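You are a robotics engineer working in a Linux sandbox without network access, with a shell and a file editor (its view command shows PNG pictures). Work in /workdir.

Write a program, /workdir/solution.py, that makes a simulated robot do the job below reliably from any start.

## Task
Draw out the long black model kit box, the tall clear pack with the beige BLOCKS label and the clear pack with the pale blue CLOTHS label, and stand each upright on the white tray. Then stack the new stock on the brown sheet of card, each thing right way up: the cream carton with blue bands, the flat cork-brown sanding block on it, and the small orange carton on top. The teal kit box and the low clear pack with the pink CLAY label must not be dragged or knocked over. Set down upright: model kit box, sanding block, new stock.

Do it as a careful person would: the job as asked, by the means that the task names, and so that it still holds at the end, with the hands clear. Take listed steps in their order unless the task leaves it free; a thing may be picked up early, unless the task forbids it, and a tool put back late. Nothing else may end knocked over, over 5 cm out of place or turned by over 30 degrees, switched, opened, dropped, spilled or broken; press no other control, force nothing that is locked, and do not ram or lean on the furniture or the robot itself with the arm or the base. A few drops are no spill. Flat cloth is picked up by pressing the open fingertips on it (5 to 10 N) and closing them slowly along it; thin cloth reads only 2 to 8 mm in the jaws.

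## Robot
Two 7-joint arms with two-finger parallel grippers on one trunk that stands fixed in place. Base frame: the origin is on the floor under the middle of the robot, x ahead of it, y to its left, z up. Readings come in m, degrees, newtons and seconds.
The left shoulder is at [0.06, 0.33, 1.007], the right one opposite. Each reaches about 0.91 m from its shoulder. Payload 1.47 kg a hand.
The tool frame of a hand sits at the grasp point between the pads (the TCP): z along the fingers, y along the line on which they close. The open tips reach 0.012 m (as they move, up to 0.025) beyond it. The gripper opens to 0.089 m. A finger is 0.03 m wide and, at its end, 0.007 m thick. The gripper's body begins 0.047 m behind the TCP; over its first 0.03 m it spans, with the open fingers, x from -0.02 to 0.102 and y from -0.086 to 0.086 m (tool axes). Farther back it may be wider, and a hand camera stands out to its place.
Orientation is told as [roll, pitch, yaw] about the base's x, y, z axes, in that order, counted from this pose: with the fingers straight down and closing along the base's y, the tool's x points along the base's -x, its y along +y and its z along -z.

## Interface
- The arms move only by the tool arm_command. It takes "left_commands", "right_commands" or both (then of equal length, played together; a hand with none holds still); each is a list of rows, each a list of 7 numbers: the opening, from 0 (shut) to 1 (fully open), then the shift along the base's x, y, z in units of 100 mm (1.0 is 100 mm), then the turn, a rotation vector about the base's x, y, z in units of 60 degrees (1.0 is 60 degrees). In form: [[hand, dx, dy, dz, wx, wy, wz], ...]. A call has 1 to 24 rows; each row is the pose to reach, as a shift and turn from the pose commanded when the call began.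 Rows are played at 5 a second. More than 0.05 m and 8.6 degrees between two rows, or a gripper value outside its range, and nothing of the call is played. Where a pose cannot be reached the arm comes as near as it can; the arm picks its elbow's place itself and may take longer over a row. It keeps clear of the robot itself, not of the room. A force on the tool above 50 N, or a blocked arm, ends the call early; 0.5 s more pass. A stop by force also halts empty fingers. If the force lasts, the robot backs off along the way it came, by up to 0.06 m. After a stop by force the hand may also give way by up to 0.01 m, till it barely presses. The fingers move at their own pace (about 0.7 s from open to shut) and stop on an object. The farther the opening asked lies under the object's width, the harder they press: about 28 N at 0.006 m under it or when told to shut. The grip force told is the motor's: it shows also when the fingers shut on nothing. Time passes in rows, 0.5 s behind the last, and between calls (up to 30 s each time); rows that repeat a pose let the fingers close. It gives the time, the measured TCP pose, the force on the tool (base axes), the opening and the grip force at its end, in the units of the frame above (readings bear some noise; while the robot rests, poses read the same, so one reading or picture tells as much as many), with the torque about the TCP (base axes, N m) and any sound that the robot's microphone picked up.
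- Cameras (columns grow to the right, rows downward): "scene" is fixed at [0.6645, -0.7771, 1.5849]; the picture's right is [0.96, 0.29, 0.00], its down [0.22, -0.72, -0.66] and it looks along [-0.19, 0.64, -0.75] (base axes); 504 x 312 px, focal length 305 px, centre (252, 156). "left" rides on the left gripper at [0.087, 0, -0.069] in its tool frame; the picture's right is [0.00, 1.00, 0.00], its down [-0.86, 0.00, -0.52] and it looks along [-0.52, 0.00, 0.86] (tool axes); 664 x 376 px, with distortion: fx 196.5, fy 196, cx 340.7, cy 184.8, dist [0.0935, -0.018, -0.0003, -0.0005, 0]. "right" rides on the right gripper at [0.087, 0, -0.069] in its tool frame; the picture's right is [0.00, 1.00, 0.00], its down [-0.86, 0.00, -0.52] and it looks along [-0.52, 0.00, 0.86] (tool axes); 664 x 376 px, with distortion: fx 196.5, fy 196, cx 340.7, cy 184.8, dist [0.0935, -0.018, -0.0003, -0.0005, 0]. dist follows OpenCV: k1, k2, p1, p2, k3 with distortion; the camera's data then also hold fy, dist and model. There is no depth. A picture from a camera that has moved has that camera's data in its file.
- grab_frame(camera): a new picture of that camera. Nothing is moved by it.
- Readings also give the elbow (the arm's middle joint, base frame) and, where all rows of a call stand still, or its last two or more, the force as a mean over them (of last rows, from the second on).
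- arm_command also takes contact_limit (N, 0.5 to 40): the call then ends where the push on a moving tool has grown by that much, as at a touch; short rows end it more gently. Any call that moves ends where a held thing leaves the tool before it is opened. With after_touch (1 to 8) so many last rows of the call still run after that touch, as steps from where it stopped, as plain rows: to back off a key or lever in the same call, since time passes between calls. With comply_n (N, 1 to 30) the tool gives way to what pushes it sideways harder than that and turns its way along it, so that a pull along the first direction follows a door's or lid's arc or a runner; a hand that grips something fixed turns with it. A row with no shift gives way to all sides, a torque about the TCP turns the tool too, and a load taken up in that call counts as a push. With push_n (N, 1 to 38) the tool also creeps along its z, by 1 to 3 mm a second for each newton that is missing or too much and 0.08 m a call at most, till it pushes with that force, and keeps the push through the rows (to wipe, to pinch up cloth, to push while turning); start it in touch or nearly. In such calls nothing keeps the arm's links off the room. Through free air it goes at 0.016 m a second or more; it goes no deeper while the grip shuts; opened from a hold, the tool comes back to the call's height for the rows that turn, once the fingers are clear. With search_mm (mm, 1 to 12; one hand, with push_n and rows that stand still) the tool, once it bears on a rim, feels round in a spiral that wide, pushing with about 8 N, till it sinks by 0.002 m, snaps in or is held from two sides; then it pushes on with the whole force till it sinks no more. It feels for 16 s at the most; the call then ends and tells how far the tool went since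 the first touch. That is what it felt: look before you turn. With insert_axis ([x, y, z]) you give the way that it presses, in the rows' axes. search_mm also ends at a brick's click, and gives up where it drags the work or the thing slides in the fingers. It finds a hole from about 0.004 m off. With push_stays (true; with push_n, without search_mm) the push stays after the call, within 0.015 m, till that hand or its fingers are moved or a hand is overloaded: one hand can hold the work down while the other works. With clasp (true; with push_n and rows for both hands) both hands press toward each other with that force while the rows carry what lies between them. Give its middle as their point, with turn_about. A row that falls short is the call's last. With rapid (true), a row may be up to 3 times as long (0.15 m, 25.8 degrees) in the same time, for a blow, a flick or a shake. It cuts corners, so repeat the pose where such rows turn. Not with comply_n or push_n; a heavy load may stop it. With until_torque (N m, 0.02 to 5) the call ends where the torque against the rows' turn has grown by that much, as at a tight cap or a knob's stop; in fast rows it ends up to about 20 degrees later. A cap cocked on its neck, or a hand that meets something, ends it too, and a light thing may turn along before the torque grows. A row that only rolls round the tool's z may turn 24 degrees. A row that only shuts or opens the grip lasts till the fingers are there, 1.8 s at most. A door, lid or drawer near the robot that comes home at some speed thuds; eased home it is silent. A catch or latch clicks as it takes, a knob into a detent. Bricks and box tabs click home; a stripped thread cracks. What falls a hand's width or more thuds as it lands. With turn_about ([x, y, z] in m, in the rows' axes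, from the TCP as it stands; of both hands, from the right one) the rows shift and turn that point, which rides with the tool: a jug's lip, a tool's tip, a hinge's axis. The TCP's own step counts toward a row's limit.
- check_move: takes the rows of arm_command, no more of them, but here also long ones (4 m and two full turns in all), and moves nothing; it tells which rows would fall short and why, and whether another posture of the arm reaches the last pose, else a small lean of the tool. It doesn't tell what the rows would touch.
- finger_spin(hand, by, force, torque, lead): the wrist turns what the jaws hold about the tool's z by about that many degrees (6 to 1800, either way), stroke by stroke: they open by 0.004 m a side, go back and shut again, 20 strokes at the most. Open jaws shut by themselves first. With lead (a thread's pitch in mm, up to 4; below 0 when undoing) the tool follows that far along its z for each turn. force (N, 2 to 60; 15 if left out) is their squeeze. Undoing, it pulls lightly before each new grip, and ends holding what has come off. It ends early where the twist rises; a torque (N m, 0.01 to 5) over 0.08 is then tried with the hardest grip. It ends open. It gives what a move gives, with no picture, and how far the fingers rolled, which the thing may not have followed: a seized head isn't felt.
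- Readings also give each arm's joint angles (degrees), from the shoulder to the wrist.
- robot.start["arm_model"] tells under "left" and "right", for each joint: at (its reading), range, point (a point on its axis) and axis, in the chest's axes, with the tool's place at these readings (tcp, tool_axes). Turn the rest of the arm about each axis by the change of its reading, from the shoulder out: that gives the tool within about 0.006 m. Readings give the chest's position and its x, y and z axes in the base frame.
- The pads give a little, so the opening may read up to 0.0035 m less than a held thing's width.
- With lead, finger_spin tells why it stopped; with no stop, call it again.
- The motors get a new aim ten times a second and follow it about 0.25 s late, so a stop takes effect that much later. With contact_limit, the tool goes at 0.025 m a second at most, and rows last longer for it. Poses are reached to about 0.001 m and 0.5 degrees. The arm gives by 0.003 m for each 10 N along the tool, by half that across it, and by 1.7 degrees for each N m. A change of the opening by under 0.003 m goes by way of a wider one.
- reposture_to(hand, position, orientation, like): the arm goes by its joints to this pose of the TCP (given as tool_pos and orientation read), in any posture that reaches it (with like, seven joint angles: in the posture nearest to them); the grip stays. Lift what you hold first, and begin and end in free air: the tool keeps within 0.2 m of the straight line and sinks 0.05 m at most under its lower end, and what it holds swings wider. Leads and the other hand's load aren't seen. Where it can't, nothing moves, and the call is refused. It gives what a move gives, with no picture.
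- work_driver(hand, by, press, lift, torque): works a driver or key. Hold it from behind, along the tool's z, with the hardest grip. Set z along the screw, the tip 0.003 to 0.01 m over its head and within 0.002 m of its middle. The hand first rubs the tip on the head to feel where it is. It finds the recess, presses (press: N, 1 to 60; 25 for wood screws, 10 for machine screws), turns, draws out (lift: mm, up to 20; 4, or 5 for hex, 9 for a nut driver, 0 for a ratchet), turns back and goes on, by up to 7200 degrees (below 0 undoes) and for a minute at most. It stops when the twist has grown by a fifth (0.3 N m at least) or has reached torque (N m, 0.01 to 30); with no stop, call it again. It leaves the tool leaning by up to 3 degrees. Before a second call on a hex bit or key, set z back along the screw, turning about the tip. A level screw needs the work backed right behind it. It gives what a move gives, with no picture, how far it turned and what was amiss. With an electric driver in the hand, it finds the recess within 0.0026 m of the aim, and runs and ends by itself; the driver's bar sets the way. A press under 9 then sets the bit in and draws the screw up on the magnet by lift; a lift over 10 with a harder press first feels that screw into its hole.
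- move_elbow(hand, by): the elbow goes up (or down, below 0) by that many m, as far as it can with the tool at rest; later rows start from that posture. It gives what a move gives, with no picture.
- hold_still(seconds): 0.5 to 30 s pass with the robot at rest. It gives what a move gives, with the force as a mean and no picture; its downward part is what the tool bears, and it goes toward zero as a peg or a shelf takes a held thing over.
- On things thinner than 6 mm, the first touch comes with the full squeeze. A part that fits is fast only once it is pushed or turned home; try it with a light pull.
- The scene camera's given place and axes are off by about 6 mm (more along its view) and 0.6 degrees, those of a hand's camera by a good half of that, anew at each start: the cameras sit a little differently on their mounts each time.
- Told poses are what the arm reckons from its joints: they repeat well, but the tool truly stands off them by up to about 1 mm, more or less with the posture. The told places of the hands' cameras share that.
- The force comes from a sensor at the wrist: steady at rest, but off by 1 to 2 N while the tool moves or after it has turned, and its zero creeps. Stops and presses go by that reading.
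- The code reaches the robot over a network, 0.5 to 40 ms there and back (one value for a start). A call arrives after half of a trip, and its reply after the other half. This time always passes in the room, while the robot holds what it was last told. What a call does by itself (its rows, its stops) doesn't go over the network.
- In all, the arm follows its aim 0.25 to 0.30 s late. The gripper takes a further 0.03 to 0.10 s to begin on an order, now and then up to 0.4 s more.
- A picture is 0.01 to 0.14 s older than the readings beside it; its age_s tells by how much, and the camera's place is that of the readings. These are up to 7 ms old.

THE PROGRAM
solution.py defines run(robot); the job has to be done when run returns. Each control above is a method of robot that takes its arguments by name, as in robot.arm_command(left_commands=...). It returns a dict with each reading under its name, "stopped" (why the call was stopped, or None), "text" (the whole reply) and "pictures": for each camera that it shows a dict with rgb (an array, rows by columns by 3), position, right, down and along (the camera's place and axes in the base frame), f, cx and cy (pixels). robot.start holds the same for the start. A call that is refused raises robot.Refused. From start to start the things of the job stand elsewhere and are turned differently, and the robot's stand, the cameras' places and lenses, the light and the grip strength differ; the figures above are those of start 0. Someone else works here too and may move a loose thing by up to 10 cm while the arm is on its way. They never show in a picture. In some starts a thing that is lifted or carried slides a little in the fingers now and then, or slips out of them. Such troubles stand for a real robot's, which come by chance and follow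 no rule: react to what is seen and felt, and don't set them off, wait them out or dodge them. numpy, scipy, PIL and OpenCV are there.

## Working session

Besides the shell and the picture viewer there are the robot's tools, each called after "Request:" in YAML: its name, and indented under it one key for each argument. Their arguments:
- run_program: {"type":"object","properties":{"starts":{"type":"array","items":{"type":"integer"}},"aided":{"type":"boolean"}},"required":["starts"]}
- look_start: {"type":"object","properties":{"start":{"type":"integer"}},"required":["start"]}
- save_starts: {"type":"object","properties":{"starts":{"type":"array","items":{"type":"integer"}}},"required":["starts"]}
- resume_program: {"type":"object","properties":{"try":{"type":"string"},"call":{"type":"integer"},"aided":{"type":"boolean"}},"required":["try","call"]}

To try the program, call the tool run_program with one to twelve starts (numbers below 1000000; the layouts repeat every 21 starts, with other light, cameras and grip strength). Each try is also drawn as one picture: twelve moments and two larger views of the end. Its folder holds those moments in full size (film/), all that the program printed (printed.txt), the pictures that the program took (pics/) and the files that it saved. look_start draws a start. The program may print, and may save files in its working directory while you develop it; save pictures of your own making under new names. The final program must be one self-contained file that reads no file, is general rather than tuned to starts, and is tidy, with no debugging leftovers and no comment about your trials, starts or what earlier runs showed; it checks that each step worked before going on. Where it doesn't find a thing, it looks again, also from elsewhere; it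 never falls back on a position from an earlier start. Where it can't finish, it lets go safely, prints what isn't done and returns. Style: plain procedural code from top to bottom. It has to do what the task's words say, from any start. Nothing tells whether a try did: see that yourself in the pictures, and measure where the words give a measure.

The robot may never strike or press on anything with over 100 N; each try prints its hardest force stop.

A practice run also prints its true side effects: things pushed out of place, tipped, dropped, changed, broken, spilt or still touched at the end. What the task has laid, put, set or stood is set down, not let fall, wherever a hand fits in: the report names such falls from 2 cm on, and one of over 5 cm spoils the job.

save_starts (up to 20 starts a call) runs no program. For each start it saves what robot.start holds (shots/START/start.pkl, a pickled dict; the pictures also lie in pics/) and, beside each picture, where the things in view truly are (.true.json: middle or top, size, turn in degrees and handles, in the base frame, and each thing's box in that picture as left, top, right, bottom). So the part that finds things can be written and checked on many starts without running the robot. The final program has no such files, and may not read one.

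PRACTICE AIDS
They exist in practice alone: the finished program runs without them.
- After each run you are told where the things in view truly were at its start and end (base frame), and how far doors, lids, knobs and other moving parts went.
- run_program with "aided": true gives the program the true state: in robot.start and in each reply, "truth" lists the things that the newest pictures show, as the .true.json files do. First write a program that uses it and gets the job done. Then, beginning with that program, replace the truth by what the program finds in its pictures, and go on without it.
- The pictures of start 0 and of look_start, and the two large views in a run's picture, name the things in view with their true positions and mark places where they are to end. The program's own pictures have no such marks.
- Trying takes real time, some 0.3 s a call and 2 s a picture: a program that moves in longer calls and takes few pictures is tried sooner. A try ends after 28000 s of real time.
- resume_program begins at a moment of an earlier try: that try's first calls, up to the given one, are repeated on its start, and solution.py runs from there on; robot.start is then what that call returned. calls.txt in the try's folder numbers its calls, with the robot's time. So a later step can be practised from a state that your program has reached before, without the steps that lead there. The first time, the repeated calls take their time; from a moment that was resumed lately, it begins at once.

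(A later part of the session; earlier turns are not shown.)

```bash
cd /workdir && sed -n 400,760p dev/p3_motion.py
```

```text
def grip_pose(box, grip):
    return box["p"] + box["R"] @ grip["p"], box["R"] @ grip["R"]


def choose_slide(hand, box, inward):
    """A pose with the fingertips on top of the box, far enough to the rear that it does not tip, and a
    stroke toward the nearest place where it is easily gripped; None if there is no such place.
    With inward, the stroke has to go toward the robot."""
    others, parts = solids(box["name"]), hand_parts(SLIDE_GAP)
    length = box["R"][:, np.argmax(box["size"] * (np.abs(box["R"][2]) < 0.5))]
    azimuth, across = np.degrees(np.arctan2(length[1], length[0])), np.cross(UP, length)
    height, half = width_along(box, UP), width_along(box, across) / 2
    nearest = min(box["p"][0], corners(world["card"])[:, 0].min() + 0.03)
    for distance, angle in itertools.product((0.025, 0.04, 0.06, 0.09), (90, 270, 45, 135, 225, 315, 0, 180)):
        way = turn("z", azimuth + angle)[:, 0]
        path = [dict(box, p=box["p"] + share * distance * way) for share in (0.3, 0.7, 1.0)]
        if (path[-1]["p"][0] < nearest or (inward and way[0] > -0.5)
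                or any(separation(a, b) < 0.003 for a in path for b in others) or not easily_gripped(hand, path[-1])):
            continue
        stroke = way * min(1.4 * distance, 0.04 if height > 0.05 else 0.06)
        touch = np.r_[box["p"][:2], top(box)] - across * round(way @ across) * min(half - 0.013, 1.3 * height - half)
        for lean, quarter in itertools.product((0, -8, 8, -16, 16, -24, 24, -32, -40), (90, 270)):
            R = facing(azimuth + quarter, lean)
            p = touch - R @ (-0.015 * np.sign(lean), 0, tip_reach(SLIDE_GAP))
            places = np.linspace(p, p + stroke, 4)
            if (abs(twist(hand, p, R)) < TWIST and stretch(hand, places + 0.03 * UP, R).max() < REACH
                    and room(parts, R, places, others).min() > 0.007):
                return p, R, stroke
    return None


def tool_pose_for(hand, box):
    """The pose of the tool that brings the held thing to where this box is."""
    R = box["R"] @ load[hand]["R"].T
    return box["p"] - R @ load[hand]["p"], R


def choose_place(hand, name):
    """Where to set the held thing down on its support, with room for the thing and the opening hand."""
    support, others = world[SUPPORT[name]], solids(SUPPORT[name])
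    floor, shifts, yaws = top(support), np.zeros((1, 3)), (0, 180)
    if name in SPOT:
        floor, yaws = BENCH + SHEET, (0, 180) if name in KITS else (0, 90, 180, 270)
        shifts = level_grid((0, 0), (0.12, 0.06), 0, 0.002).reshape(-1, 3)
    middle = np.r_[support["p"][:2] + SPOT.get(name, 0), floor + SIZE[name][2] / 2]
    choices = []
    for yaw in yaws:
        box = make_box(name, middle, turn("z", yaw) @ support["R"])
        p, R = tool_pose_for(hand, box)
        clear = room(hand_parts(load[hand]["gap"]) + [corners(load[hand])], R, p + shifts, others)
        if name in SPOT:
            outline = np.abs((corners(box) + shifts[:, None] - support["p"]) @ support["R"]) - support["size"] / 2
            clear = np.minimum(clear, -RIM - outline[..., :2].max((1, 2)))
        score = 10 * np.minimum(clear, 0.012) - np.linalg.norm(shifts, axis=1) - 0.02 * (yaw % 180 > 0)
        score -= 5 * np.maximum(stretch(hand, p + shifts + 0.13 * UP, R) - REACH, 0)
        score -= np.interp(abs(twist(hand, p, R)), (0, TWIST, TWIST + 10), (0, 0.001, 1))
        choices.append((score.max(), clear[np.argmax(score)], dict(box, p=middle + shifts[np.argmax(score)])))
    _, clear, box = max(choices, key=lambda choice: choice[0])
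    if clear < 0:
        raise RuntimeError(f"there is no room to set {TITLE[name]} down")
    return box


def choose_rest(hand):
    """A free place near where the held thing lay; if it needs turning, one where that can be done."""
    box, card = load[hand]["after"], world["card"]["p"]
    box = dict(box, p=box["p"] + UP * (BENCH - bottom(box)))
    spots = level_grid(card + (0, 0.2, 0), (0.061, 0.3), box["p"][2], 0.02).reshape(-1, 3)
    shifts = np.zeros((1, 3)) if box["name"] in KITS else spots - box["p"]
    choices = []
    for yaw in range(-180, 180, 20):
        turned = dict(box, R=turn("z", yaw) @ box["R"])
        p, R = tool_pose_for(hand, turned)
        clear = room(hand_parts(load[hand]["gap"]) + [corners(load[hand])], R, p + shifts, solids())
        for shift, gap, distance in zip(shifts, clear, stretch(hand, p + shifts + 0.07 * UP, R)):
            if gap > -0.002 and distance < REACH and abs(twist(hand, p + shift, R)) < TWIST:
                score = np.interp(gap, (0, 0.015, 0.04), (0, 1, 1.1)) - np.linalg.norm(shift) - 0.0003 * abs(yaw)
                choices.append((score, dict(turned, p=box["p"] + shift)))
    if not choices:
        raise RuntimeError(f"there is no room to set {TITLE[box['name']]} aside")
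    places = [resting(place) for _, place in sorted(choices, key=lambda choice: -choice[0])[:300]]
    return next((place for place in places if upright(place) or choose_grip(hand, place, SLANTED)), places[0])


def carrying_height(hand, p, R):
    """The height of the tool at which the held thing, even if it slides down in the fingers, passes
    over all that may be in its way to this pose."""
    here, axes = pose(hand)
    way = [carried(hand, *step) for step in between(hand, (np.r_[here[:2], p[2]], axes), (p, R), 0.02)]
    tops = [top(box) for box in solids()
            if box["name"] not in KITS or any(separation(passing, box) < 0.01 for passing in way[1:-1])]
    return max(max(tops) + DEEPEST + p[2] - min(map(bottom, way)), FREE_HEIGHT - 0.02)


# ---------------------------------------------------------------- handling

def slide_clear(robot, hand, name, p, R, stroke):
    """Slide the thing, with the fingertips pressed on its top, to where the hand fits round it."""
    opening[hand] = SLIDE_GAP
    travel(robot, hand, p + 0.03 * UP, R)
    confirm(name, look(robot, hand))
    if not feel_to(robot, hand, p - 0.008 * UP, R, 3) or pose(hand)[0][2] > p[2] + 0.008:
        raise RuntimeError(f"the fingertips did not come down on {TITLE[name]}")
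    play(robot, hand, pose(hand)[0], R, 0.005, push_n=7)
    play(robot, hand, pose(hand)[0] + stroke, R, 0.005, push_n=7)
    world[name] = make_box(name, world[name]["p"] + 0.7 * stroke, world[name]["R"])
    review(robot, hand, world[name]["p"])


def grasp(robot, hand, name, grip):
    """Come down round the thing, looking at it from just above and again before the fingers close gently."""
    p, R = grip_pose(world[name], grip)
    level = facing(outward(hand, p) + twist(hand, p, R))
    opening[hand] = grip["gap"]
    travel(robot, hand, np.r_[p[:2], top(world[name]) + 0.055], R)
    view = look(robot, hand)
    confirm(name, view)
    world[name] = fit(world[name], [view], solids(name), SIDEWAYS, level, FINE)
    p, R = grip_pose(world[name], grip)
    move(robot, hand, np.r_[p[:2], top(world[name]) + 0.035], R)
    if feel_to(robot, hand, p, R, 5) and pose(hand)[0][2] > p[2] + 0.003:
        snagged[name] = world[name]
        raise RuntimeError(f"the fingers met something on their way round {TITLE[name]}")
    if name not in KITS:
        shifts = np.outer(np.linspace(-0.06, 0.06, 21), level[:, 0])
        seen = best_shifted(world[name], shifts, between_fingers(look(robot, hand)), solids(name), CLOSE, level)
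        if seen["score"] < 0.3 or has_moved(seen):
            doubt(name, "is not between the fingers", 1 + (seen["score"] > DOUBTFUL))
    set_gap(robot, hand, grip["width"] - 0.0015)
    set_gap(robot, hand, 0.0 if name in KITS else grip["width"] - 0.005)
    if not holds(hand, grip["width"]):
        set_gap(robot, hand, grip["gap"])
        raise RuntimeError(f"the fingers did not close squarely on {TITLE[name]}")
    box = make_box(name, world[name]["p"], world[name]["R"])
    load[hand] = dict(squared(seen_from(box, pose(hand)[0], R)), gap=grip["gap"], before=box, after=grip["after"])
    set_down.discard(name)
    doubts.clear()
    del world[name]


def squared(box):
    """The box, given in the tool frame, as the pads hold it: centred and flat between them."""
    across = max(np.r_[box["R"].T, -box["R"].T], key=lambda axis: axis[1])
    return dict(box, p=box["p"] * (1, 0, 1), R=spin(np.cross(across, (0, 1, 0))) @ box["R"])


def lower(robot, hand, p, R):
    """Lower the held thing till it is borne, which is expected with the tool at this pose. A touch
    that comes early counts only if it comes again."""
    name = load[hand]["name"]
    for _ in range(4):
        before = pose(hand)[0][2]
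        if not feel_to(robot, hand, p - 0.014 * UP, R, 6 if name in KITS else 4):
            raise RuntimeError(f"nothing was felt under {TITLE[name]}")
        if pose(hand)[0][2] < p[2] + 0.004 or pose(hand)[0][2] > before - 0.002:
            return


def release(robot, hand, box):
    """Let go of the held thing, which then stands where this box is, and take the hand up from it."""
    set_gap(robot, hand, load.pop(hand)["gap"])
    world[box["name"]] = dict(box)
    p, R = pose(hand)
    move(robot, hand, np.r_[p[:2], top(box) + 0.055], R, 0.015)


def draw_out(robot, hand, shift):
    """Pull the held thing out along its length, just off the ground, and let it stand there."""
    p, R = pose(hand)
    box = carried(hand, p + shift, R)
    move(robot, hand, p + 0.003 * UP, R)
    move(robot, hand, p + 0.003 * UP + shift, R, 0.008)
    lower(robot, hand, p + shift, R)
    level = turn("z", np.degrees(np.arctan2(box["R"][1, 0], box["R"][0, 0])))
    release(robot, hand, resting(make_box(box["name"], box["p"], level)))
    world[box["name"]] = sought_near(box["name"], [look(robot, hand)])


def draw_away(robot, hand):
    """Take the held thing just off the ground and a little away from what stands next to it."""
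    p, R = pose(hand)
    shifts = level_grid((0, 0), (0.02, 0.02), 0.008, 0.002).reshape(-1, 3)
    parts = hand_parts(reading[hand + "_finger_gap"]) + [corners(load[hand])]
    score = 2 * np.minimum(room(parts, R, p + shifts, solids()), 0.02) - np.linalg.norm(shifts[:, :2], axis=1)
    move(robot, hand, p + shifts[np.argmax(score)], R, 0.008)


def bring_over_card(robot, hand):
    """Lift a box that stands out over the bench's edge till the fingers are above its neighbours, and take it
    in along its length, as far as it can still be lifted straight up. Its inner end is held higher meanwhile,
    so that it would fall toward the bench."""
    p, R = pose(hand)
    box = carried(hand, p, R)
    way = box["R"][:, 0] * (1, 1, 0) * np.sign(box["R"][0, 0])
    distance = world["card"]["p"][0] - 0.04 - box["p"][0]
    if distance < 0.01:
        return
    raised = spin(np.radians(12) * np.cross(way, UP)) @ R
    places = np.linspace(p, p + distance * way, 16) + (DEEPEST + 0.015) * UP
    clear = room(hand_parts(reading[hand + "_finger_gap"]) + [corners(load[hand])], raised, places, solids())
    free = (clear > min(clear[0], 0.002) - 0.002) & (stretch(hand, places + 0.1 * UP, R) < REACH + 0.005)
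    inside = places[np.cumprod(free[1:]).sum()]
    for goal in ((places[0], raised), (inside, raised), (inside, R)):
        move(robot, hand, *goal)


def put_down(robot, hand, place, support=None):
    """Carry the held thing to the place, and let go of it once it is felt and seen to stand there."""
    p, R = tool_pose_for(hand, place)
    if place["name"] in KITS:
        bring_over_card(robot, hand)
    else:
        draw_away(robot, hand)
    height = carrying_height(hand, p, R)
    travel(robot, hand, np.r_[p[:2], height], R, height)
    if support:
        confirm(support, look(robot, hand))
    move(robot, hand, p + DEEPEST * UP, R)
    lower(robot, hand, p, R)
    early = pose(hand)[0][2] > p[2] + 0.012
    if support and (early or support not in FLAT):
        view = look(robot, hand)
        standing, hanging = (best_shifted(box, [0], between_fingers(view), [], CLOSE, np.eye(3))["score"]
                             for box in (place, carried(hand, *pose(hand))))
        if early and hanging > standing:
            doubt(support, "seems to have something lying on it")
        if support not in FLAT:
            seen = best_shifted(world[support], [0], view, solids(support) + [place], CLOSE, np.eye(3))
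            if seen["score"] < DOUBTFUL:
                doubt(support, "is not seen under the hand")
    release(robot, hand, place)


def take(robot, hand, name):
    """Grip the thing for carrying or turning, or, if it is hemmed in, only bring it to where it can be gripped."""
    box = world[name]
    blocked = name in snagged and not has_moved(snagged.pop(name))
    slanted = None if upright(box) else choose_grip(hand, box, SLANTED)
    grip = slanted or choose_grip(hand, box)
    hemmed_in = blocked or not (slanted or (grip and grip["easy"]))
    slide = choose_slide(hand, box, blocked) if hemmed_in and name not in KITS else None
    if slide:
        slide_clear(robot, hand, name, *slide)
    elif grip:
        grasp(robot, hand, name, grip)
        off_middle = grip["p"][0]
        if abs(off_middle) > 0.06 and name in KITS:
            length = carried(hand, *pose(hand))["R"][:, 0] * (1, 1, 0)
            draw_out(robot, hand, length * (off_middle - 0.03 * np.sign(off_middle)))
    else:
        raise RuntimeError(f"the hand cannot get at {TITLE[name]}")


def deliver(robot, hand, name):
    put_down(robot, hand, choose_place(hand, name), SUPPORT[name])
    set_down.add(name)
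    fallen.discard(name)
    confirm(name, look(robot, hand))


def set_aside(robot, hand):
    place = choose_rest(hand)
    put_down(robot, hand, place)
    review(robot, hand, place["p"])


def put_back(robot, hand):
    put_down(robot, hand, load[hand]["before"])


# ---------------------------------------------------------------- the job

def in_place(name):
    """Whether the thing has been set down and, as last seen, stands upright and well within its support."""
    if name not in set_down or name not in world or SUPPORT[name] not in world:
        return False
    box, support = world[name], world[SUPPORT[name]]
    if name in SPOT:
        borne = overhang(corners(box), support) < 0.003 and bottom(box) < BENCH + 0.015
    else:
        borne = np.linalg.norm((box["p"] - support["p"])[:2]) < 0.015 and abs(bottom(box) - top(support)) < 0.008
    return borne and upright(box)


def hand_for(name):
    return "left" if name not in PACKS + KITS and world[name]["p"][1] > world["card"]["p"][1] - 0.1 else "right"


def advance(robot, hand, name):
    """Work toward having the thing in its place. What lies on it is set aside first, and if it has
    fallen over it is stood up again."""
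    if not load:
        park(robot, other_hand(hand))
        uppermost = name
        while bears(world[uppermost]):
            uppermost = bears(world[uppermost])[0]["name"]
        take(robot, hand, uppermost)
    if load and load[hand]["name"] == name and upright(load[hand]["before"]) and not missing():
        deliver(robot, hand, name)
    elif load:
        set_aside(robot, hand)


def work(robot):
    """Do the first step that is not done, again and again, till a last look finds all of them done."""
    tries = dict.fromkeys(SUPPORT, 0)
    hand, name, spot, inspected = "right", None, None, False
    for _ in range(len(SUPPORT) * PATIENCE):
        try:
            if not world:
                survey(robot)
            elif spot is not None:
                review(robot, hand, spot)
            spot = None
            if missing() and not load:
                search_bench(robot)
                if missing():
                    print("Not found:", ", ".join(TITLE[name] for name in missing()))
                    return
            name = next((name for name in SUPPORT if not in_place(name)), None)
            if name is None and not inspected:
                hand = "right"
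                park(robot, "left")
                review(robot, hand, (world["cream"]["p"] + world["black"]["p"]) / 2)
                inspected = True
            elif name is None or tries[name] == PATIENCE:
                return
            else:
                tries[name] += 1
                hand, inspected = hand if load else hand_for(name), False
                advance(robot, hand, name)
        except (RuntimeError, robot.Refused) as trouble:
            print("Looking again:", trouble)
            if spot is None:
                spot = world[name]["p"] if name in world else pose(hand)[0]


def run(robot):
    """Do the job, leave the hands empty and clear, and tell what is not done."""
    for record in (reading, world, pattern, load, set_down, fallen, snagged, doubts):
        record.clear()
    reading.update(robot.start)
    for hand in SHOULDER:
        opening[hand], mount[hand] = FULL_GAP, np.zeros(6)
    work(robot)
    for step, hand in itertools.product((set_aside, put_back, park), SHOULDER):
        try:
            if hand in load or step is park:
                step(robot, hand)
        except (RuntimeError, robot.Refused) as trouble:
            print("While clearing the hands:", trouble)
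    undone = [f"{TITLE[name]} on {TITLE[SUPPORT[name]]}" for name in SUPPORT if not in_place(name)]
    print("Not done: " + "; ".join(undone) if undone else "The job is done.")
```

```bash
cd /workdir && sed -n 1,230p runs/035_start304/log.txt | cut -c1-220
```

```text
    1 260.8 l [0.4781, 0.3567, 1.1345] [0.2, 12.4, 123.7] F [0.3, 0.1, -0.1] [-0.01, 0.04, -0.01] g 0.0889 0.1 
    2 262.6 l [0.4502, 0.38, 1.1496] [0.0, 15.2, 90.3] F [0.0, 0.1, -0.2] [-0.01, 0.01, 0.0] g 0.0889 0.0 
    3 shot 0 left
    4 266.0 l [0.5001, 0.25, 1.1203] [0.3, 19.8, 179.9] F [0.0, 0.3, -0.3] [-0.02, -0.01, -0.01] g 0.0889 0.0 
    5 shot 1 left
    6 268.1 l [0.4998, 0.4806, 1.1199] [-0.3, 20.0, 179.7] F [0.0, 0.4, -0.3] [-0.04, -0.02, -0.02] g 0.0889 0.0 
    7 shot 2 left
    8 271.9 l [0.5501, 0.3794, 1.1199] [-0.1, 5.0, -89.9] F [0.2, 0.0, -0.2] [0.01, 0.03, 0.0] g 0.0889 0.0 
    9 shot 3 left
    10 275.4 l [0.3804, 0.4204, 1.1299] [0.2, -0.1, 180.0] F [0.2, 0.7, -0.4] [-0.1, 0.05, -0.01] g 0.0889 0.1 
    11 280.5 r [0.5008, -0.2495, 1.1498] [-0.1, 14.8, -90.1] F [0.3, -0.7, -0.1] [0.09, 0.03, 0.01] g 0.0889 0.0 
    12 shot 4 right
    13 284.1 r [0.499, -0.0201, 1.18] [0.3, 20.3, -179.9] F [-0.2, -0.2, 0.2] [0.02, -0.02, 0.0] g 0.0889 0.1 
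    14 shot 5 right
    15 286.5 r [0.5007, -0.3006, 1.1198] [-0.2, 19.9, 179.9] F [0.0, 0.3, 0.1] [-0.05, 0.0, -0.04] g 0.0889 0.0 
    16 shot 6 right
    17 290.2 r [0.5502, -0.1496, 1.1202] [0.0, 5.1, 90.2] F [0.1, -0.8, -0.3] [0.11, -0.01, 0.0] g 0.0889 0.1 
    18 shot 7 right
    19 293.6 r [0.3492, -0.5007, 1.1299] [0.0, -0.1, 179.8] F [0.0, 0.3, 0.1] [-0.05, 0.0, 0.0] g 0.0889 0.0 
      V search teal teal 0.78 [2, -2, -1] 0.0
      V search black black 0.77 [-2, 0, -2] -0.4
      V search blocks blocks 0.79 [0, 0, -2] -0.5
      V search cloths cloths 0.76 [-1, 0, -2] 0.1
      V search clay clay 0.83 [-1, -2, -1] 0.1
      V search cream cream 0.93 [0, 0, -2] -0.1
      V search cork cork 0.93 [1, 0, 2] -0.1
      V search orange orange 0.84 [1, -3, 3] 0.4
      V search tray tray 0.54 [11, -293, 1] 0.1
      V search card card 0.95 [0, 0, 0] -0.3
      W survey ('teal', [2, -2, 1], 0.1) ('black', [-2, -1, -4], -0.2) ('blocks', [0, 0, -4], -0.3) ('cloths', [-2, 0, -4], -0.2) ('clay', [-1, -2, 1], 0.2) ('cream', [0, 0, 0], -0.2) ('cork', [2, -1, 0], -0.0) ('orange'
advance cork
      G cork ([0.0, 0.0, 0.013], [0.0, 0.0, -1.0], np.float64(0.082), np.float64(0.062))
 grasp cork
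    20 327.1 l [0.6097, 0.2482, 1.0597] [-0.2, 0.0, -81.8] F [0.2, 0.1, 0.1] [-0.03, 0.03, -0.01] g 0.0816 0.1 
    21 328.9 l [0.6087, 0.2493, 0.885] [-0.2, 0.0, -81.9] F [0.3, 0.0, -0.1] [-0.01, 0.06, 0.0] g 0.0816 0.0 
    22 shot 8 left
      V sought_near cork cork 0.9 [2, -1, 0] -0.0
      V sought_near teal teal 0.69 [3, -3, 1] -0.9
    23 331.0 l [0.6109, 0.2493, 0.8655] [0.2, 0.2, -82.1] F [0.1, 0.0, 0.1] [0.0, 0.03, -0.01] g 0.0816 0.0 
    24 333.7 l [0.6118, 0.2491, 0.8339] [0.7, -0.3, -81.9] F [-1.0, 0.2, 1.5] [-0.01, -0.07, 0.01] g 0.0821 0.1 stopped in row 11 (left hand): the force on the tool changed by as much as 
## Looking again: the fingers met something on their way round the sanding block
 review
    25 335.8 l [0.6117, 0.2493, 1.06] [0.6, -0.3, -81.9] F [0.1, -0.1, -0.2] [0.02, 0.02, 0.01] g 0.0816 0.0 
    26 340.5 l [0.5523, 0.4092, 1.0702] [-0.3, 18.1, 151.4] F [-0.2, 0.4, -0.3] [-0.05, -0.02, -0.02] g 0.0816 0.1 
    27 shot 9 left
    28 342.1 l [0.5612, 0.2556, 1.0692] [0.1, 18.0, 171.8] F [-0.2, 0.4, -0.4] [-0.04, -0.03, -0.02] g 0.0816 0.1 
    29 shot 10 left
    30 343.8 l [0.5081, 0.1121, 1.0705] [0.0, 18.0, -168.4] F [-0.2, 0.6, -0.4] [-0.07, -0.04, -0.04] g 0.0816 0.1 
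    31 shot 11 left
      V sought_near teal teal 0.91 [1, -2, 1] 0.2
      V sought_near cork cork 0.95 [2, -1, 0] 0.2
      V sought_near card card 0.97 [2, -1, 0] -0.5
      W review ('teal', [2, -2, 1], 0.1) ('black', [0, 0, 0], 0.0) ('blocks', [0, 0, 0], 0.0) ('cloths', [0, 0, 0], 0.0) ('clay', [-1, -2, 1], 0.2) ('cream', [0, 0, 0], -0.2) ('cork', [2, -1, 0], 0.2) ('orange', [1, -1, 
advance cork
      G cork ([0.0, 0.0, 0.013], [0.0, 0.0, -1.0], np.float64(0.082), np.float64(0.062))
      G cork ([0.0, 0.0, 0.013], [0.0, 0.0, -1.0], np.float64(0.082), np.float64(0.062))
 slide_clear cork
    32 346.4 l [0.618, 0.2502, 1.0596] [-0.1, 0.0, -171.8] F [-0.2, 0.4, -0.1] [-0.06, -0.02, -0.01] g 0.0449 0.1 
    33 348.1 l [0.6178, 0.2493, 0.8827] [-0.1, 0.0, -171.8] F [-0.2, 0.3, 0.0] [-0.04, -0.02, -0.01] g 0.0449 0.0 
    34 shot 12 left
      V sought_near cork cork 0.63 [4, 0, 0] -5.9
## Looking again: the sanding block is not where it was
 review
    35 350.1 l [0.6173, 0.2496, 1.0604] [0.1, -0.1, -171.8] F [0.1, 0.4, -0.1] [-0.05, 0.02, 0.0] g 0.0449 0.1 
    36 352.5 l [0.5526, 0.4093, 1.0697] [-0.2, 18.0, 151.3] F [0.0, 0.2, -0.4] [-0.03, -0.02, -0.01] g 0.0449 0.1 
    37 shot 13 left
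    38 354.1 l [0.5599, 0.255, 1.0708] [0.2, 17.9, 171.8] F [-0.2, 0.5, -0.4] [-0.07, -0.04, -0.03] g 0.0449 0.2 
    39 shot 14 left
    40 355.8 l [0.5089, 0.1122, 1.0701] [0.0, 18.3, -168.5] F [-0.1, 0.4, -0.5] [-0.04, -0.03, -0.02] g 0.0449 0.2 
    41 shot 15 left
      V sought_near teal teal 0.9 [1, -2, 1] 0.2
      V sought_near cork cork 0.95 [2, -1, 0] 0.2
      V sought_near card card 0.96 [2, -1, 0] -0.5
      W review ('teal', [2, -2, 1], 0.1) ('black', [0, 0, 0], 0.0) ('blocks', [0, 0, 0], 0.0) ('cloths', [0, 0, 0], 0.0) ('clay', [-1, -2, 1], 0.2) ('cream', [0, 0, 0], -0.2) ('cork', [2, -1, 0], 0.2) ('orange', [1, -1, 
advance cork
      G cork ([0.0, 0.0, 0.013], [0.0, 0.0, -1.0], np.float64(0.082), np.float64(0.062))
 grasp cork
    42 360.0 l [0.6096, 0.2485, 1.0592] [0.2, -0.2, -81.8] F [-0.1, -0.1, -0.1] [0.02, -0.01, 0.02] g 0.0816 0.0 
    43 361.7 l [0.6092, 0.2485, 0.885] [-0.2, 0.0, -81.9] F [0.0, -0.2, -0.2] [0.02, 0.0, 0.01] g 0.0816 0.0 
    44 shot 16 left
      V sought_near cork cork 0.89 [2, -2, 0] 0.0
      V sought_near teal teal 0.72 [3, -3, 1] -1.0
    45 363.7 l [0.6099, 0.2491, 0.865] [-0.2, -0.1, -81.9] F [0.1, 0.1, 0.1] [0.0, 0.01, 0.0] g 0.0816 0.0 
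    46 366.6 l [0.6116, 0.2495, 0.8335] [0.9, 0.2, -81.7] F [-1.1, 0.0, 1.7] [0.01, -0.1, 0.0] g 0.0821 0.0 stopped in row 11 (left hand): the force on the tool changed by as much as 
## Looking again: the fingers met something on their way round the sanding block
 review
    47 368.5 l [0.6112, 0.2488, 1.0595] [0.8, 0.2, -81.7] F [0.1, -0.2, -0.2] [0.03, 0.01, 0.0] g 0.0816 0.0 
    48 373.2 l [0.5528, 0.4096, 1.0696] [-0.2, 18.0, 151.5] F [0.1, 0.4, -0.3] [-0.05, 0.0, -0.02] g 0.0816 0.0 
    49 shot 17 left
    50 375.1 l [0.5604, 0.2553, 1.0706] [0.3, 17.8, 171.6] F [-0.1, 0.4, -0.4] [-0.05, -0.03, -0.02] g 0.0816 0.1 
    51 shot 18 left
    52 376.7 l [0.5078, 0.1124, 1.0697] [-0.1, 18.2, -168.2] F [0.0, 0.6, -0.2] [-0.07, 0.0, -0.03] g 0.0816 0.0 
    53 shot 19 left
      V sought_near teal teal 0.91 [1, -3, 1] 0.1
      V sought_near cork cork 0.95 [2, -1, 0] 0.1
      V sought_near card card 0.97 [2, -1, 0] -0.4
      W review ('teal', [2, -2, 1], 0.1) ('black', [0, 0, 0], 0.0) ('blocks', [0, 0, 0], 0.0) ('cloths', [0, 0, 0], 0.0) ('clay', [-1, -2, 1], 0.2) ('cream', [0, 0, 0], -0.2) ('cork', [2, -1, 0], 0.1) ('orange', [1, -1, 
advance cork
      G cork ([0.0, 0.0, 0.013], [0.0, 0.0, -1.0], np.float64(0.082), np.float64(0.062))
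      G cork ([0.0, 0.0, 0.013], [0.0, 0.0, -1.0], np.float64(0.082), np.float64(0.062))
 slide_clear cork
    54 379.5 l [0.6183, 0.2499, 1.0602] [0.1, 0.1, -172.1] F [-0.2, 0.4, -0.1] [-0.05, -0.04, -0.01] g 0.0449 0.2 
    55 381.3 l [0.6177, 0.2491, 0.8825] [0.0, -0.2, -172.0] F [-0.2, 0.3, 0.0] [-0.03, -0.04, -0.02] g 0.0449 0.1 
    56 shot 20 left
      V sought_near cork cork 0.65 [4, 0, 0] -5.8
## Looking again: the sanding block is not where it was
 review
    57 383.3 l [0.6174, 0.2491, 1.0609] [0.0, -0.1, -172.0] F [0.1, 0.4, 0.1] [-0.06, 0.01, 0.0] g 0.0449 0.0 
    58 385.6 l [0.5526, 0.4089, 1.0699] [-0.2, 18.3, 151.8] F [0.0, 0.4, -0.1] [-0.05, -0.02, -0.02] g 0.0449 0.0 
    59 shot 21 left
    60 387.3 l [0.5608, 0.2557, 1.0691] [0.2, 17.7, 171.6] F [0.0, 0.5, -0.2] [-0.07, 0.0, -0.03] g 0.0449 0.1 
    61 shot 22 left
    62 389.1 l [0.5079, 0.1119, 1.07] [0.1, 18.1, -168.6] F [0.0, 0.5, -0.2] [-0.06, -0.01, -0.02] g 0.0449 0.1 
    63 shot 23 left
      V sought_near teal teal 0.9 [1, -3, 1] 0.1
      V sought_near cork cork 0.95 [2, -1, 0] 0.1
      V sought_near card card 0.96 [2, -1, 0] -0.3
      W review ('teal', [2, -2, 1], 0.1) ('black', [0, 0, 0], 0.0) ('blocks', [0, 0, 0], 0.0) ('cloths', [0, 0, 0], 0.0) ('clay', [-1, -2, 1], 0.2) ('cream', [0, 0, 0], -0.2) ('cork', [2, -1, 0], 0.1) ('orange', [1, -1, 
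advance cork
      G cork ([0.0, 0.0, 0.013], [0.0, 0.0, -1.0], np.float64(0.082), np.float64(0.062))
 grasp cork
    64 393.5 l [0.6101, 0.2487, 1.0601] [-0.4, -0.2, -81.8] F [-0.1, 0.2, -0.1] [-0.03, -0.02, 0.01] g 0.0816 0.0 
    65 395.2 l [0.6101, 0.2492, 0.8853] [0.0, 0.1, -81.8] F [0.0, -0.1, 0.1] [0.0, -0.01, 0.0] g 0.0816 0.0 
    66 shot 24 left
      V sought_near cork cork 0.84 [2, -2, 0] 0.2
      V sought_near teal teal 0.69 [3, -4, 1] -1.5
    67 397.2 l [0.6097, 0.2479, 0.8647] [0.0, 0.1, -81.8] F [0.2, 0.1, 0.2] [-0.02, 0.03, 0.0] g 0.0816 0.0 
    68 399.9 l [0.6116, 0.2494, 0.8348] [0.8, 0.0, -81.8] F [-0.7, -0.1, 1.7] [0.0, -0.07, -0.01] g 0.0821 0.0 stopped in row 11 (left hand): the force on the tool changed by as much as 
## Looking again: the fingers met something on their way round the sanding block
 review
    69 401.9 l [0.6117, 0.2498, 1.0597] [0.6, 0.1, -81.8] F [-0.3, 0.1, -0.1] [-0.01, -0.05, 0.0] g 0.0816 0.1 
    70 406.6 l [0.5524, 0.4085, 1.0697] [-0.2, 18.1, 151.6] F [-0.1, 0.4, -0.4] [-0.07, -0.04, -0.02] g 0.0816 0.0 
    71 shot 25 left
    72 408.2 l [0.5601, 0.2556, 1.07] [0.1, 17.7, 171.5] F [-0.2, 0.4, -0.6] [-0.05, -0.05, -0.03] g 0.0816 0.1 
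    73 shot 26 left
    74 409.9 l [0.5083, 0.1113, 1.0705] [-0.1, 18.2, -168.5] F [-0.1, 0.5, -0.3] [-0.06, -0.04, -0.03] g 0.0816 0.0 
    75 shot 27 left
      V sought_near teal teal 0.91 [1, -3, 1] -0.0
      V sought_near cork cork 0.95 [2, -1, 0] 0.1
      V sought_near card card 0.97 [2, -1, 0] -0.3
      W review ('teal', [2, -2, 1], 0.1) ('black', [0, 0, 0], 0.0) ('blocks', [0, 0, 0], 0.0) ('cloths', [0, 0, 0], 0.0) ('clay', [-1, -2, 1], 0.2) ('cream', [0, 0, 0], -0.2) ('cork', [2, -1, 0], 0.1) ('orange', [1, -1, 
advance cork
      G cork ([0.0, 0.0, 0.013], [0.0, 0.0, -1.0], np.float64(0.082), np.float64(0.062))
      G cork ([0.0, 0.0, 0.013], [0.0, 0.0, -1.0], np.float64(0.082), np.float64(0.062))
 slide_clear cork
    76 412.5 l [0.6177, 0.251, 1.0601] [-0.1, 0.1, -171.6] F [0.0, 0.3, 0.0] [-0.03, -0.01, -0.02] g 0.0449 0.1 
    77 414.2 l [0.6175, 0.2502, 0.8824] [0.1, -0.1, -172.2] F [-0.2, 0.5, -0.1] [-0.07, -0.02, -0.01] g 0.0449 0.1 
    78 shot 28 left
      V sought_near cork cork 0.6 [4, -1, 0] -5.9
## Looking again: the sanding block is not where it was
 review
    79 416.3 l [0.6171, 0.2495, 1.0604] [0.1, 0.0, -172.2] F [-0.3, 0.5, 0.0] [-0.07, -0.06, -0.02] g 0.0449 0.1 
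    80 418.7 l [0.5531, 0.4085, 1.0691] [-0.1, 17.9, 151.8] F [-0.1, 0.5, -0.4] [-0.07, -0.03, -0.03] g 0.0449 0.0 
    81 shot 29 left
    82 420.3 l [0.5602, 0.2553, 1.0701] [0.0, 17.9, 171.4] F [-0.1, 0.5, -0.5] [-0.07, -0.04, -0.03] g 0.0449 0.1 
    83 shot 30 left
    84 422.0 l [0.5089, 0.1127, 1.0706] [0.4, 18.1, -168.2] F [-0.3, 0.7, -0.1] [-0.09, -0.04, -0.04] g 0.0449 0.1 
    85 shot 31 left
      V sought_near teal teal 0.9 [1, -3, 1] 0.0
      V sought_near cork cork 0.95 [2, -2, 0] 0.2
      V sought_near card card 0.96 [2, -1, 0] -0.3
      W review ('teal', [2, -2, 1], 0.1) ('black', [0, 0, 0], 0.0) ('blocks', [0, 0, 0], 0.0) ('cloths', [0, 0, 0], 0.0) ('clay', [-1, -2, 1], 0.2) ('cream', [0, 0, 0], -0.2) ('cork', [2, -2, 0], 0.2) ('orange', [1, -1, 
advance cork
      G cork ([0.0, 0.0, 0.013], [0.0, 0.0, -1.0], np.float64(0.082), np.float64(0.062))
 grasp cork
    86 426.5 l [0.6098, 0.2483, 1.0602] [-0.2, -0.2, -81.8] F [-0.2, -0.1, 0.0] [0.0, -0.04, 0.0] g 0.0816 0.0 
    87 428.2 l [0.6091, 0.2487, 0.8849] [0.0, 0.1, -81.7] F [-0.1, 0.0, -0.1] [-0.01, -0.02, 0.01] g 0.0816 0.1 
    88 shot 32 left
      V sought_near cork cork 0.84 [2, -2, 0] 0.2
      V sought_near teal teal 0.71 [3, -4, 1] -1.4
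    89 430.2 l [0.6102, 0.2485, 0.865] [0.0, 0.1, -81.7] F [-0.1, -0.2, 0.1] [0.02, -0.02, 0.01] g 0.0816 0.0 
    90 433.0 l [0.6117, 0.2488, 0.8347] [0.7, 0.0, -81.8] F [-0.8, -0.2, 1.5] [-0.01, -0.06, -0.02] g 0.0821 0.1 stopped in row 11 (left hand): the force on the tool changed by as much as 
## Looking again: the fingers met something on their way round the sanding block
 review
    91 434.9 l [0.6112, 0.2494, 1.0607] [0.6, 0.1, -81.7] F [0.0, 0.2, -0.1] [-0.02, 0.0, -0.01] g 0.0816 0.1 
    92 439.6 l [0.5532, 0.4082, 1.0688] [-0.1, 18.1, 151.7] F [-0.1, 0.4, -0.4] [-0.05, -0.02, -0.03] g 0.0816 0.0 
    93 shot 33 left
    94 441.3 l [0.5601, 0.2556, 1.0702] [-0.1, 18.0, 171.2] F [-0.2, 0.5, -0.4] [-0.07, -0.03, -0.04] g 0.0816 0.0 
    95 shot 34 left
    96 443.1 l [0.5089, 0.1115, 1.07] [0.0, 18.1, -168.3] F [0.0, 0.5, -0.3] [-0.04, -0.01, -0.04] g 0.0816 0.1 
    97 move_elbow t: 444.3
left_tool_pos: [0.5089, 0.1116, 1.0702]
left_orientation: [0.1, 17.9, -168.3]
left_ft_force: [-0.2, 0.6, -0.4]
left_ft_torque: [-0.07, -0.04, -0.04]
left_finger_gap: 0.0816
left_finger_force: 0.0
left_joint angles: [-54.9, -31.4, 69.8, 111.6, 23.4, 64.7, 20.6]
left_elbow: [0.021, 0.1899, 1.
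    98 shot 35 left
      V sought_near teal teal 0.91 [1, -3, 1] -0.0
      V sought_near cork cork 0.95 [2, -1, 0] 0.1
      V sought_near card card 0.96 [2, -1, 0] -0.4
      W review ('teal', [2, -2, 1], 0.1) ('black', [0, 0, 0], 0.0) ('blocks', [0, 0, 0], 0.0) ('cloths', [0, 0, 0], 0.0) ('clay', [-1, -2, 1], 0.2) ('cream', [0, 0, 0], -0.2) ('cork', [2, -1, 0], 0.1) ('orange', [1, -1, 
advance cork
      G cork ([0.0, 0.0, 0.013], [0.0, 0.0, -1.0], np.float64(0.082), np.float64(0.062))
      G cork ([0.0, 0.0, 0.013], [0.0, 0.0, -1.0], np.float64(0.082), np.float64(0.062))
 slide_clear cork
    99 447.0 l [0.618, 0.2498, 1.0596] [-0.2, -0.1, -171.9] F [0.1, 0.9, -0.2] [-0.11, 0.01, -0.01] g 0.0449 0.0 
    100 448.7 l [0.6174, 0.25, 0.8826] [0.1, 0.0, -171.9] F [-0.1, 0.6, -0.2] [-0.08, -0.02, -0.03] g 0.0449 0.1 
    101 shot 36 left
      V sought_near cork cork 0.62 [4, -1, 0] -5.9
      V sought_near teal teal 0.74 [0, -5, 1] -0.0
    102 452.2 l [0.6171, 0.2492, 0.8548] [0.1, 0.1, -171.9] F [0.0, 0.0, 0.2] [0.01, 0.02, 0.0] g 0.0449 0.0 stopped in row 10 (left hand): the force on the tool changed by as much as 
    103 453.2 l [0.6178, 0.2494, 0.8548] [0.2, 0.2, -171.9] F [-2.3, -0.6, 8.5] [0.01, 0.08, 0.02] g 0.0451 1.3 
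    104 455.5 l [0.5843, 0.2448, 0.8547] [0.0, 0.2, -171.7] F [1.7, 0.3, 7.0] [-0.08, -0.02, 0.01] g 0.0451 1.4 
      T cork [0.59, 0.248, 0.815] -82.0 0
   review
    105 457.5 l [0.5817, 0.2447, 1.0562] [-0.2, -0.1, -171.8] F [0.1, 0.1, -0.1] [-0.03, 0.03, -0.01] g 0.0449 0.1 
    106 459.8 l [0.5313, 0.4065, 1.0701] [-0.2, 17.9, 150.8] F [0.0, 0.1, -0.3] [-0.01, -0.01, 0.0] g 0.0449 0.2 
    107 shot 37 left
    108 461.4 l [0.5359, 0.2523, 1.0696] [0.2, 17.8, 170.9] F [0.0, 0.1, -0.3] [-0.02, -0.01, 0.0] g 0.0449 0.1 
    109 shot 38 left
    110 463.1 l [0.4824, 0.1099, 1.0698] [0.0, 18.3, -169.0] F [0.3, 0.1, -0.2] [0.0, 0.04, 0.01] g 0.0449 0.1 
    111 shot 39 left
      V sought_near teal teal 0.92 [1, -3, 1] 0.2
      V sought_near cork cork 0.95 [1, -2, 0] 0.2
      V sought_near card card 0.97 [2, -1, 0] -0.4
      W review ('teal', [2, -2, 1], 0.1) ('black', [0, 0, 0], 0.0) ('blocks', [0, 0, 0], 0.0) ('cloths', [0, 0, 0], 0.0) ('clay', [-1, -2, 1], 0.2) ('cream', [0, 0, 0], -0.2) ('cork', [1, -2, 0], 0.2) ('orange', [1, -1, 
advance cork
      G cork ([0.0, 0.0, 0.013], [0.0, 0.0, -1.0], np.float64(0.082), np.float64(0.062))
 grasp cork
    112 467.4 l [0.5909, 0.2464, 1.0603] [-0.1, -0.1, -81.8] F [0.1, -0.5, 0.0] [0.06, 0.02, 0.01] g 0.0816 0.0 
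    113 469.2 l [0.5896, 0.2459, 0.8847] [-0.1, -0.1, -81.9] F [0.0, -0.5, 0.0] [0.06, 0.0, 0.02] g 0.0816 0.1 
    114 shot 40 left
      V sought_near cork cork 0.84 [1, -3, 0] 0.2
      V sought_near teal teal 0.56 [-2, -6, 1] -0.0
    115 471.2 l [0.5904, 0.2467, 0.8652] [-0.1, -0.1, -81.9] F [0.1, -0.4, 0.5] [0.05, 0.0, 0.01] g 0.0816 0.1 
    116 473.9 l [0.5899, 0.2456, 0.8272] [0.2, 0.3, -81.9] F [-0.2, 0.1, -0.1] [-0.02, -0.02, 0.0] g 0.0816 0.1 
    117 shot 41 left
```

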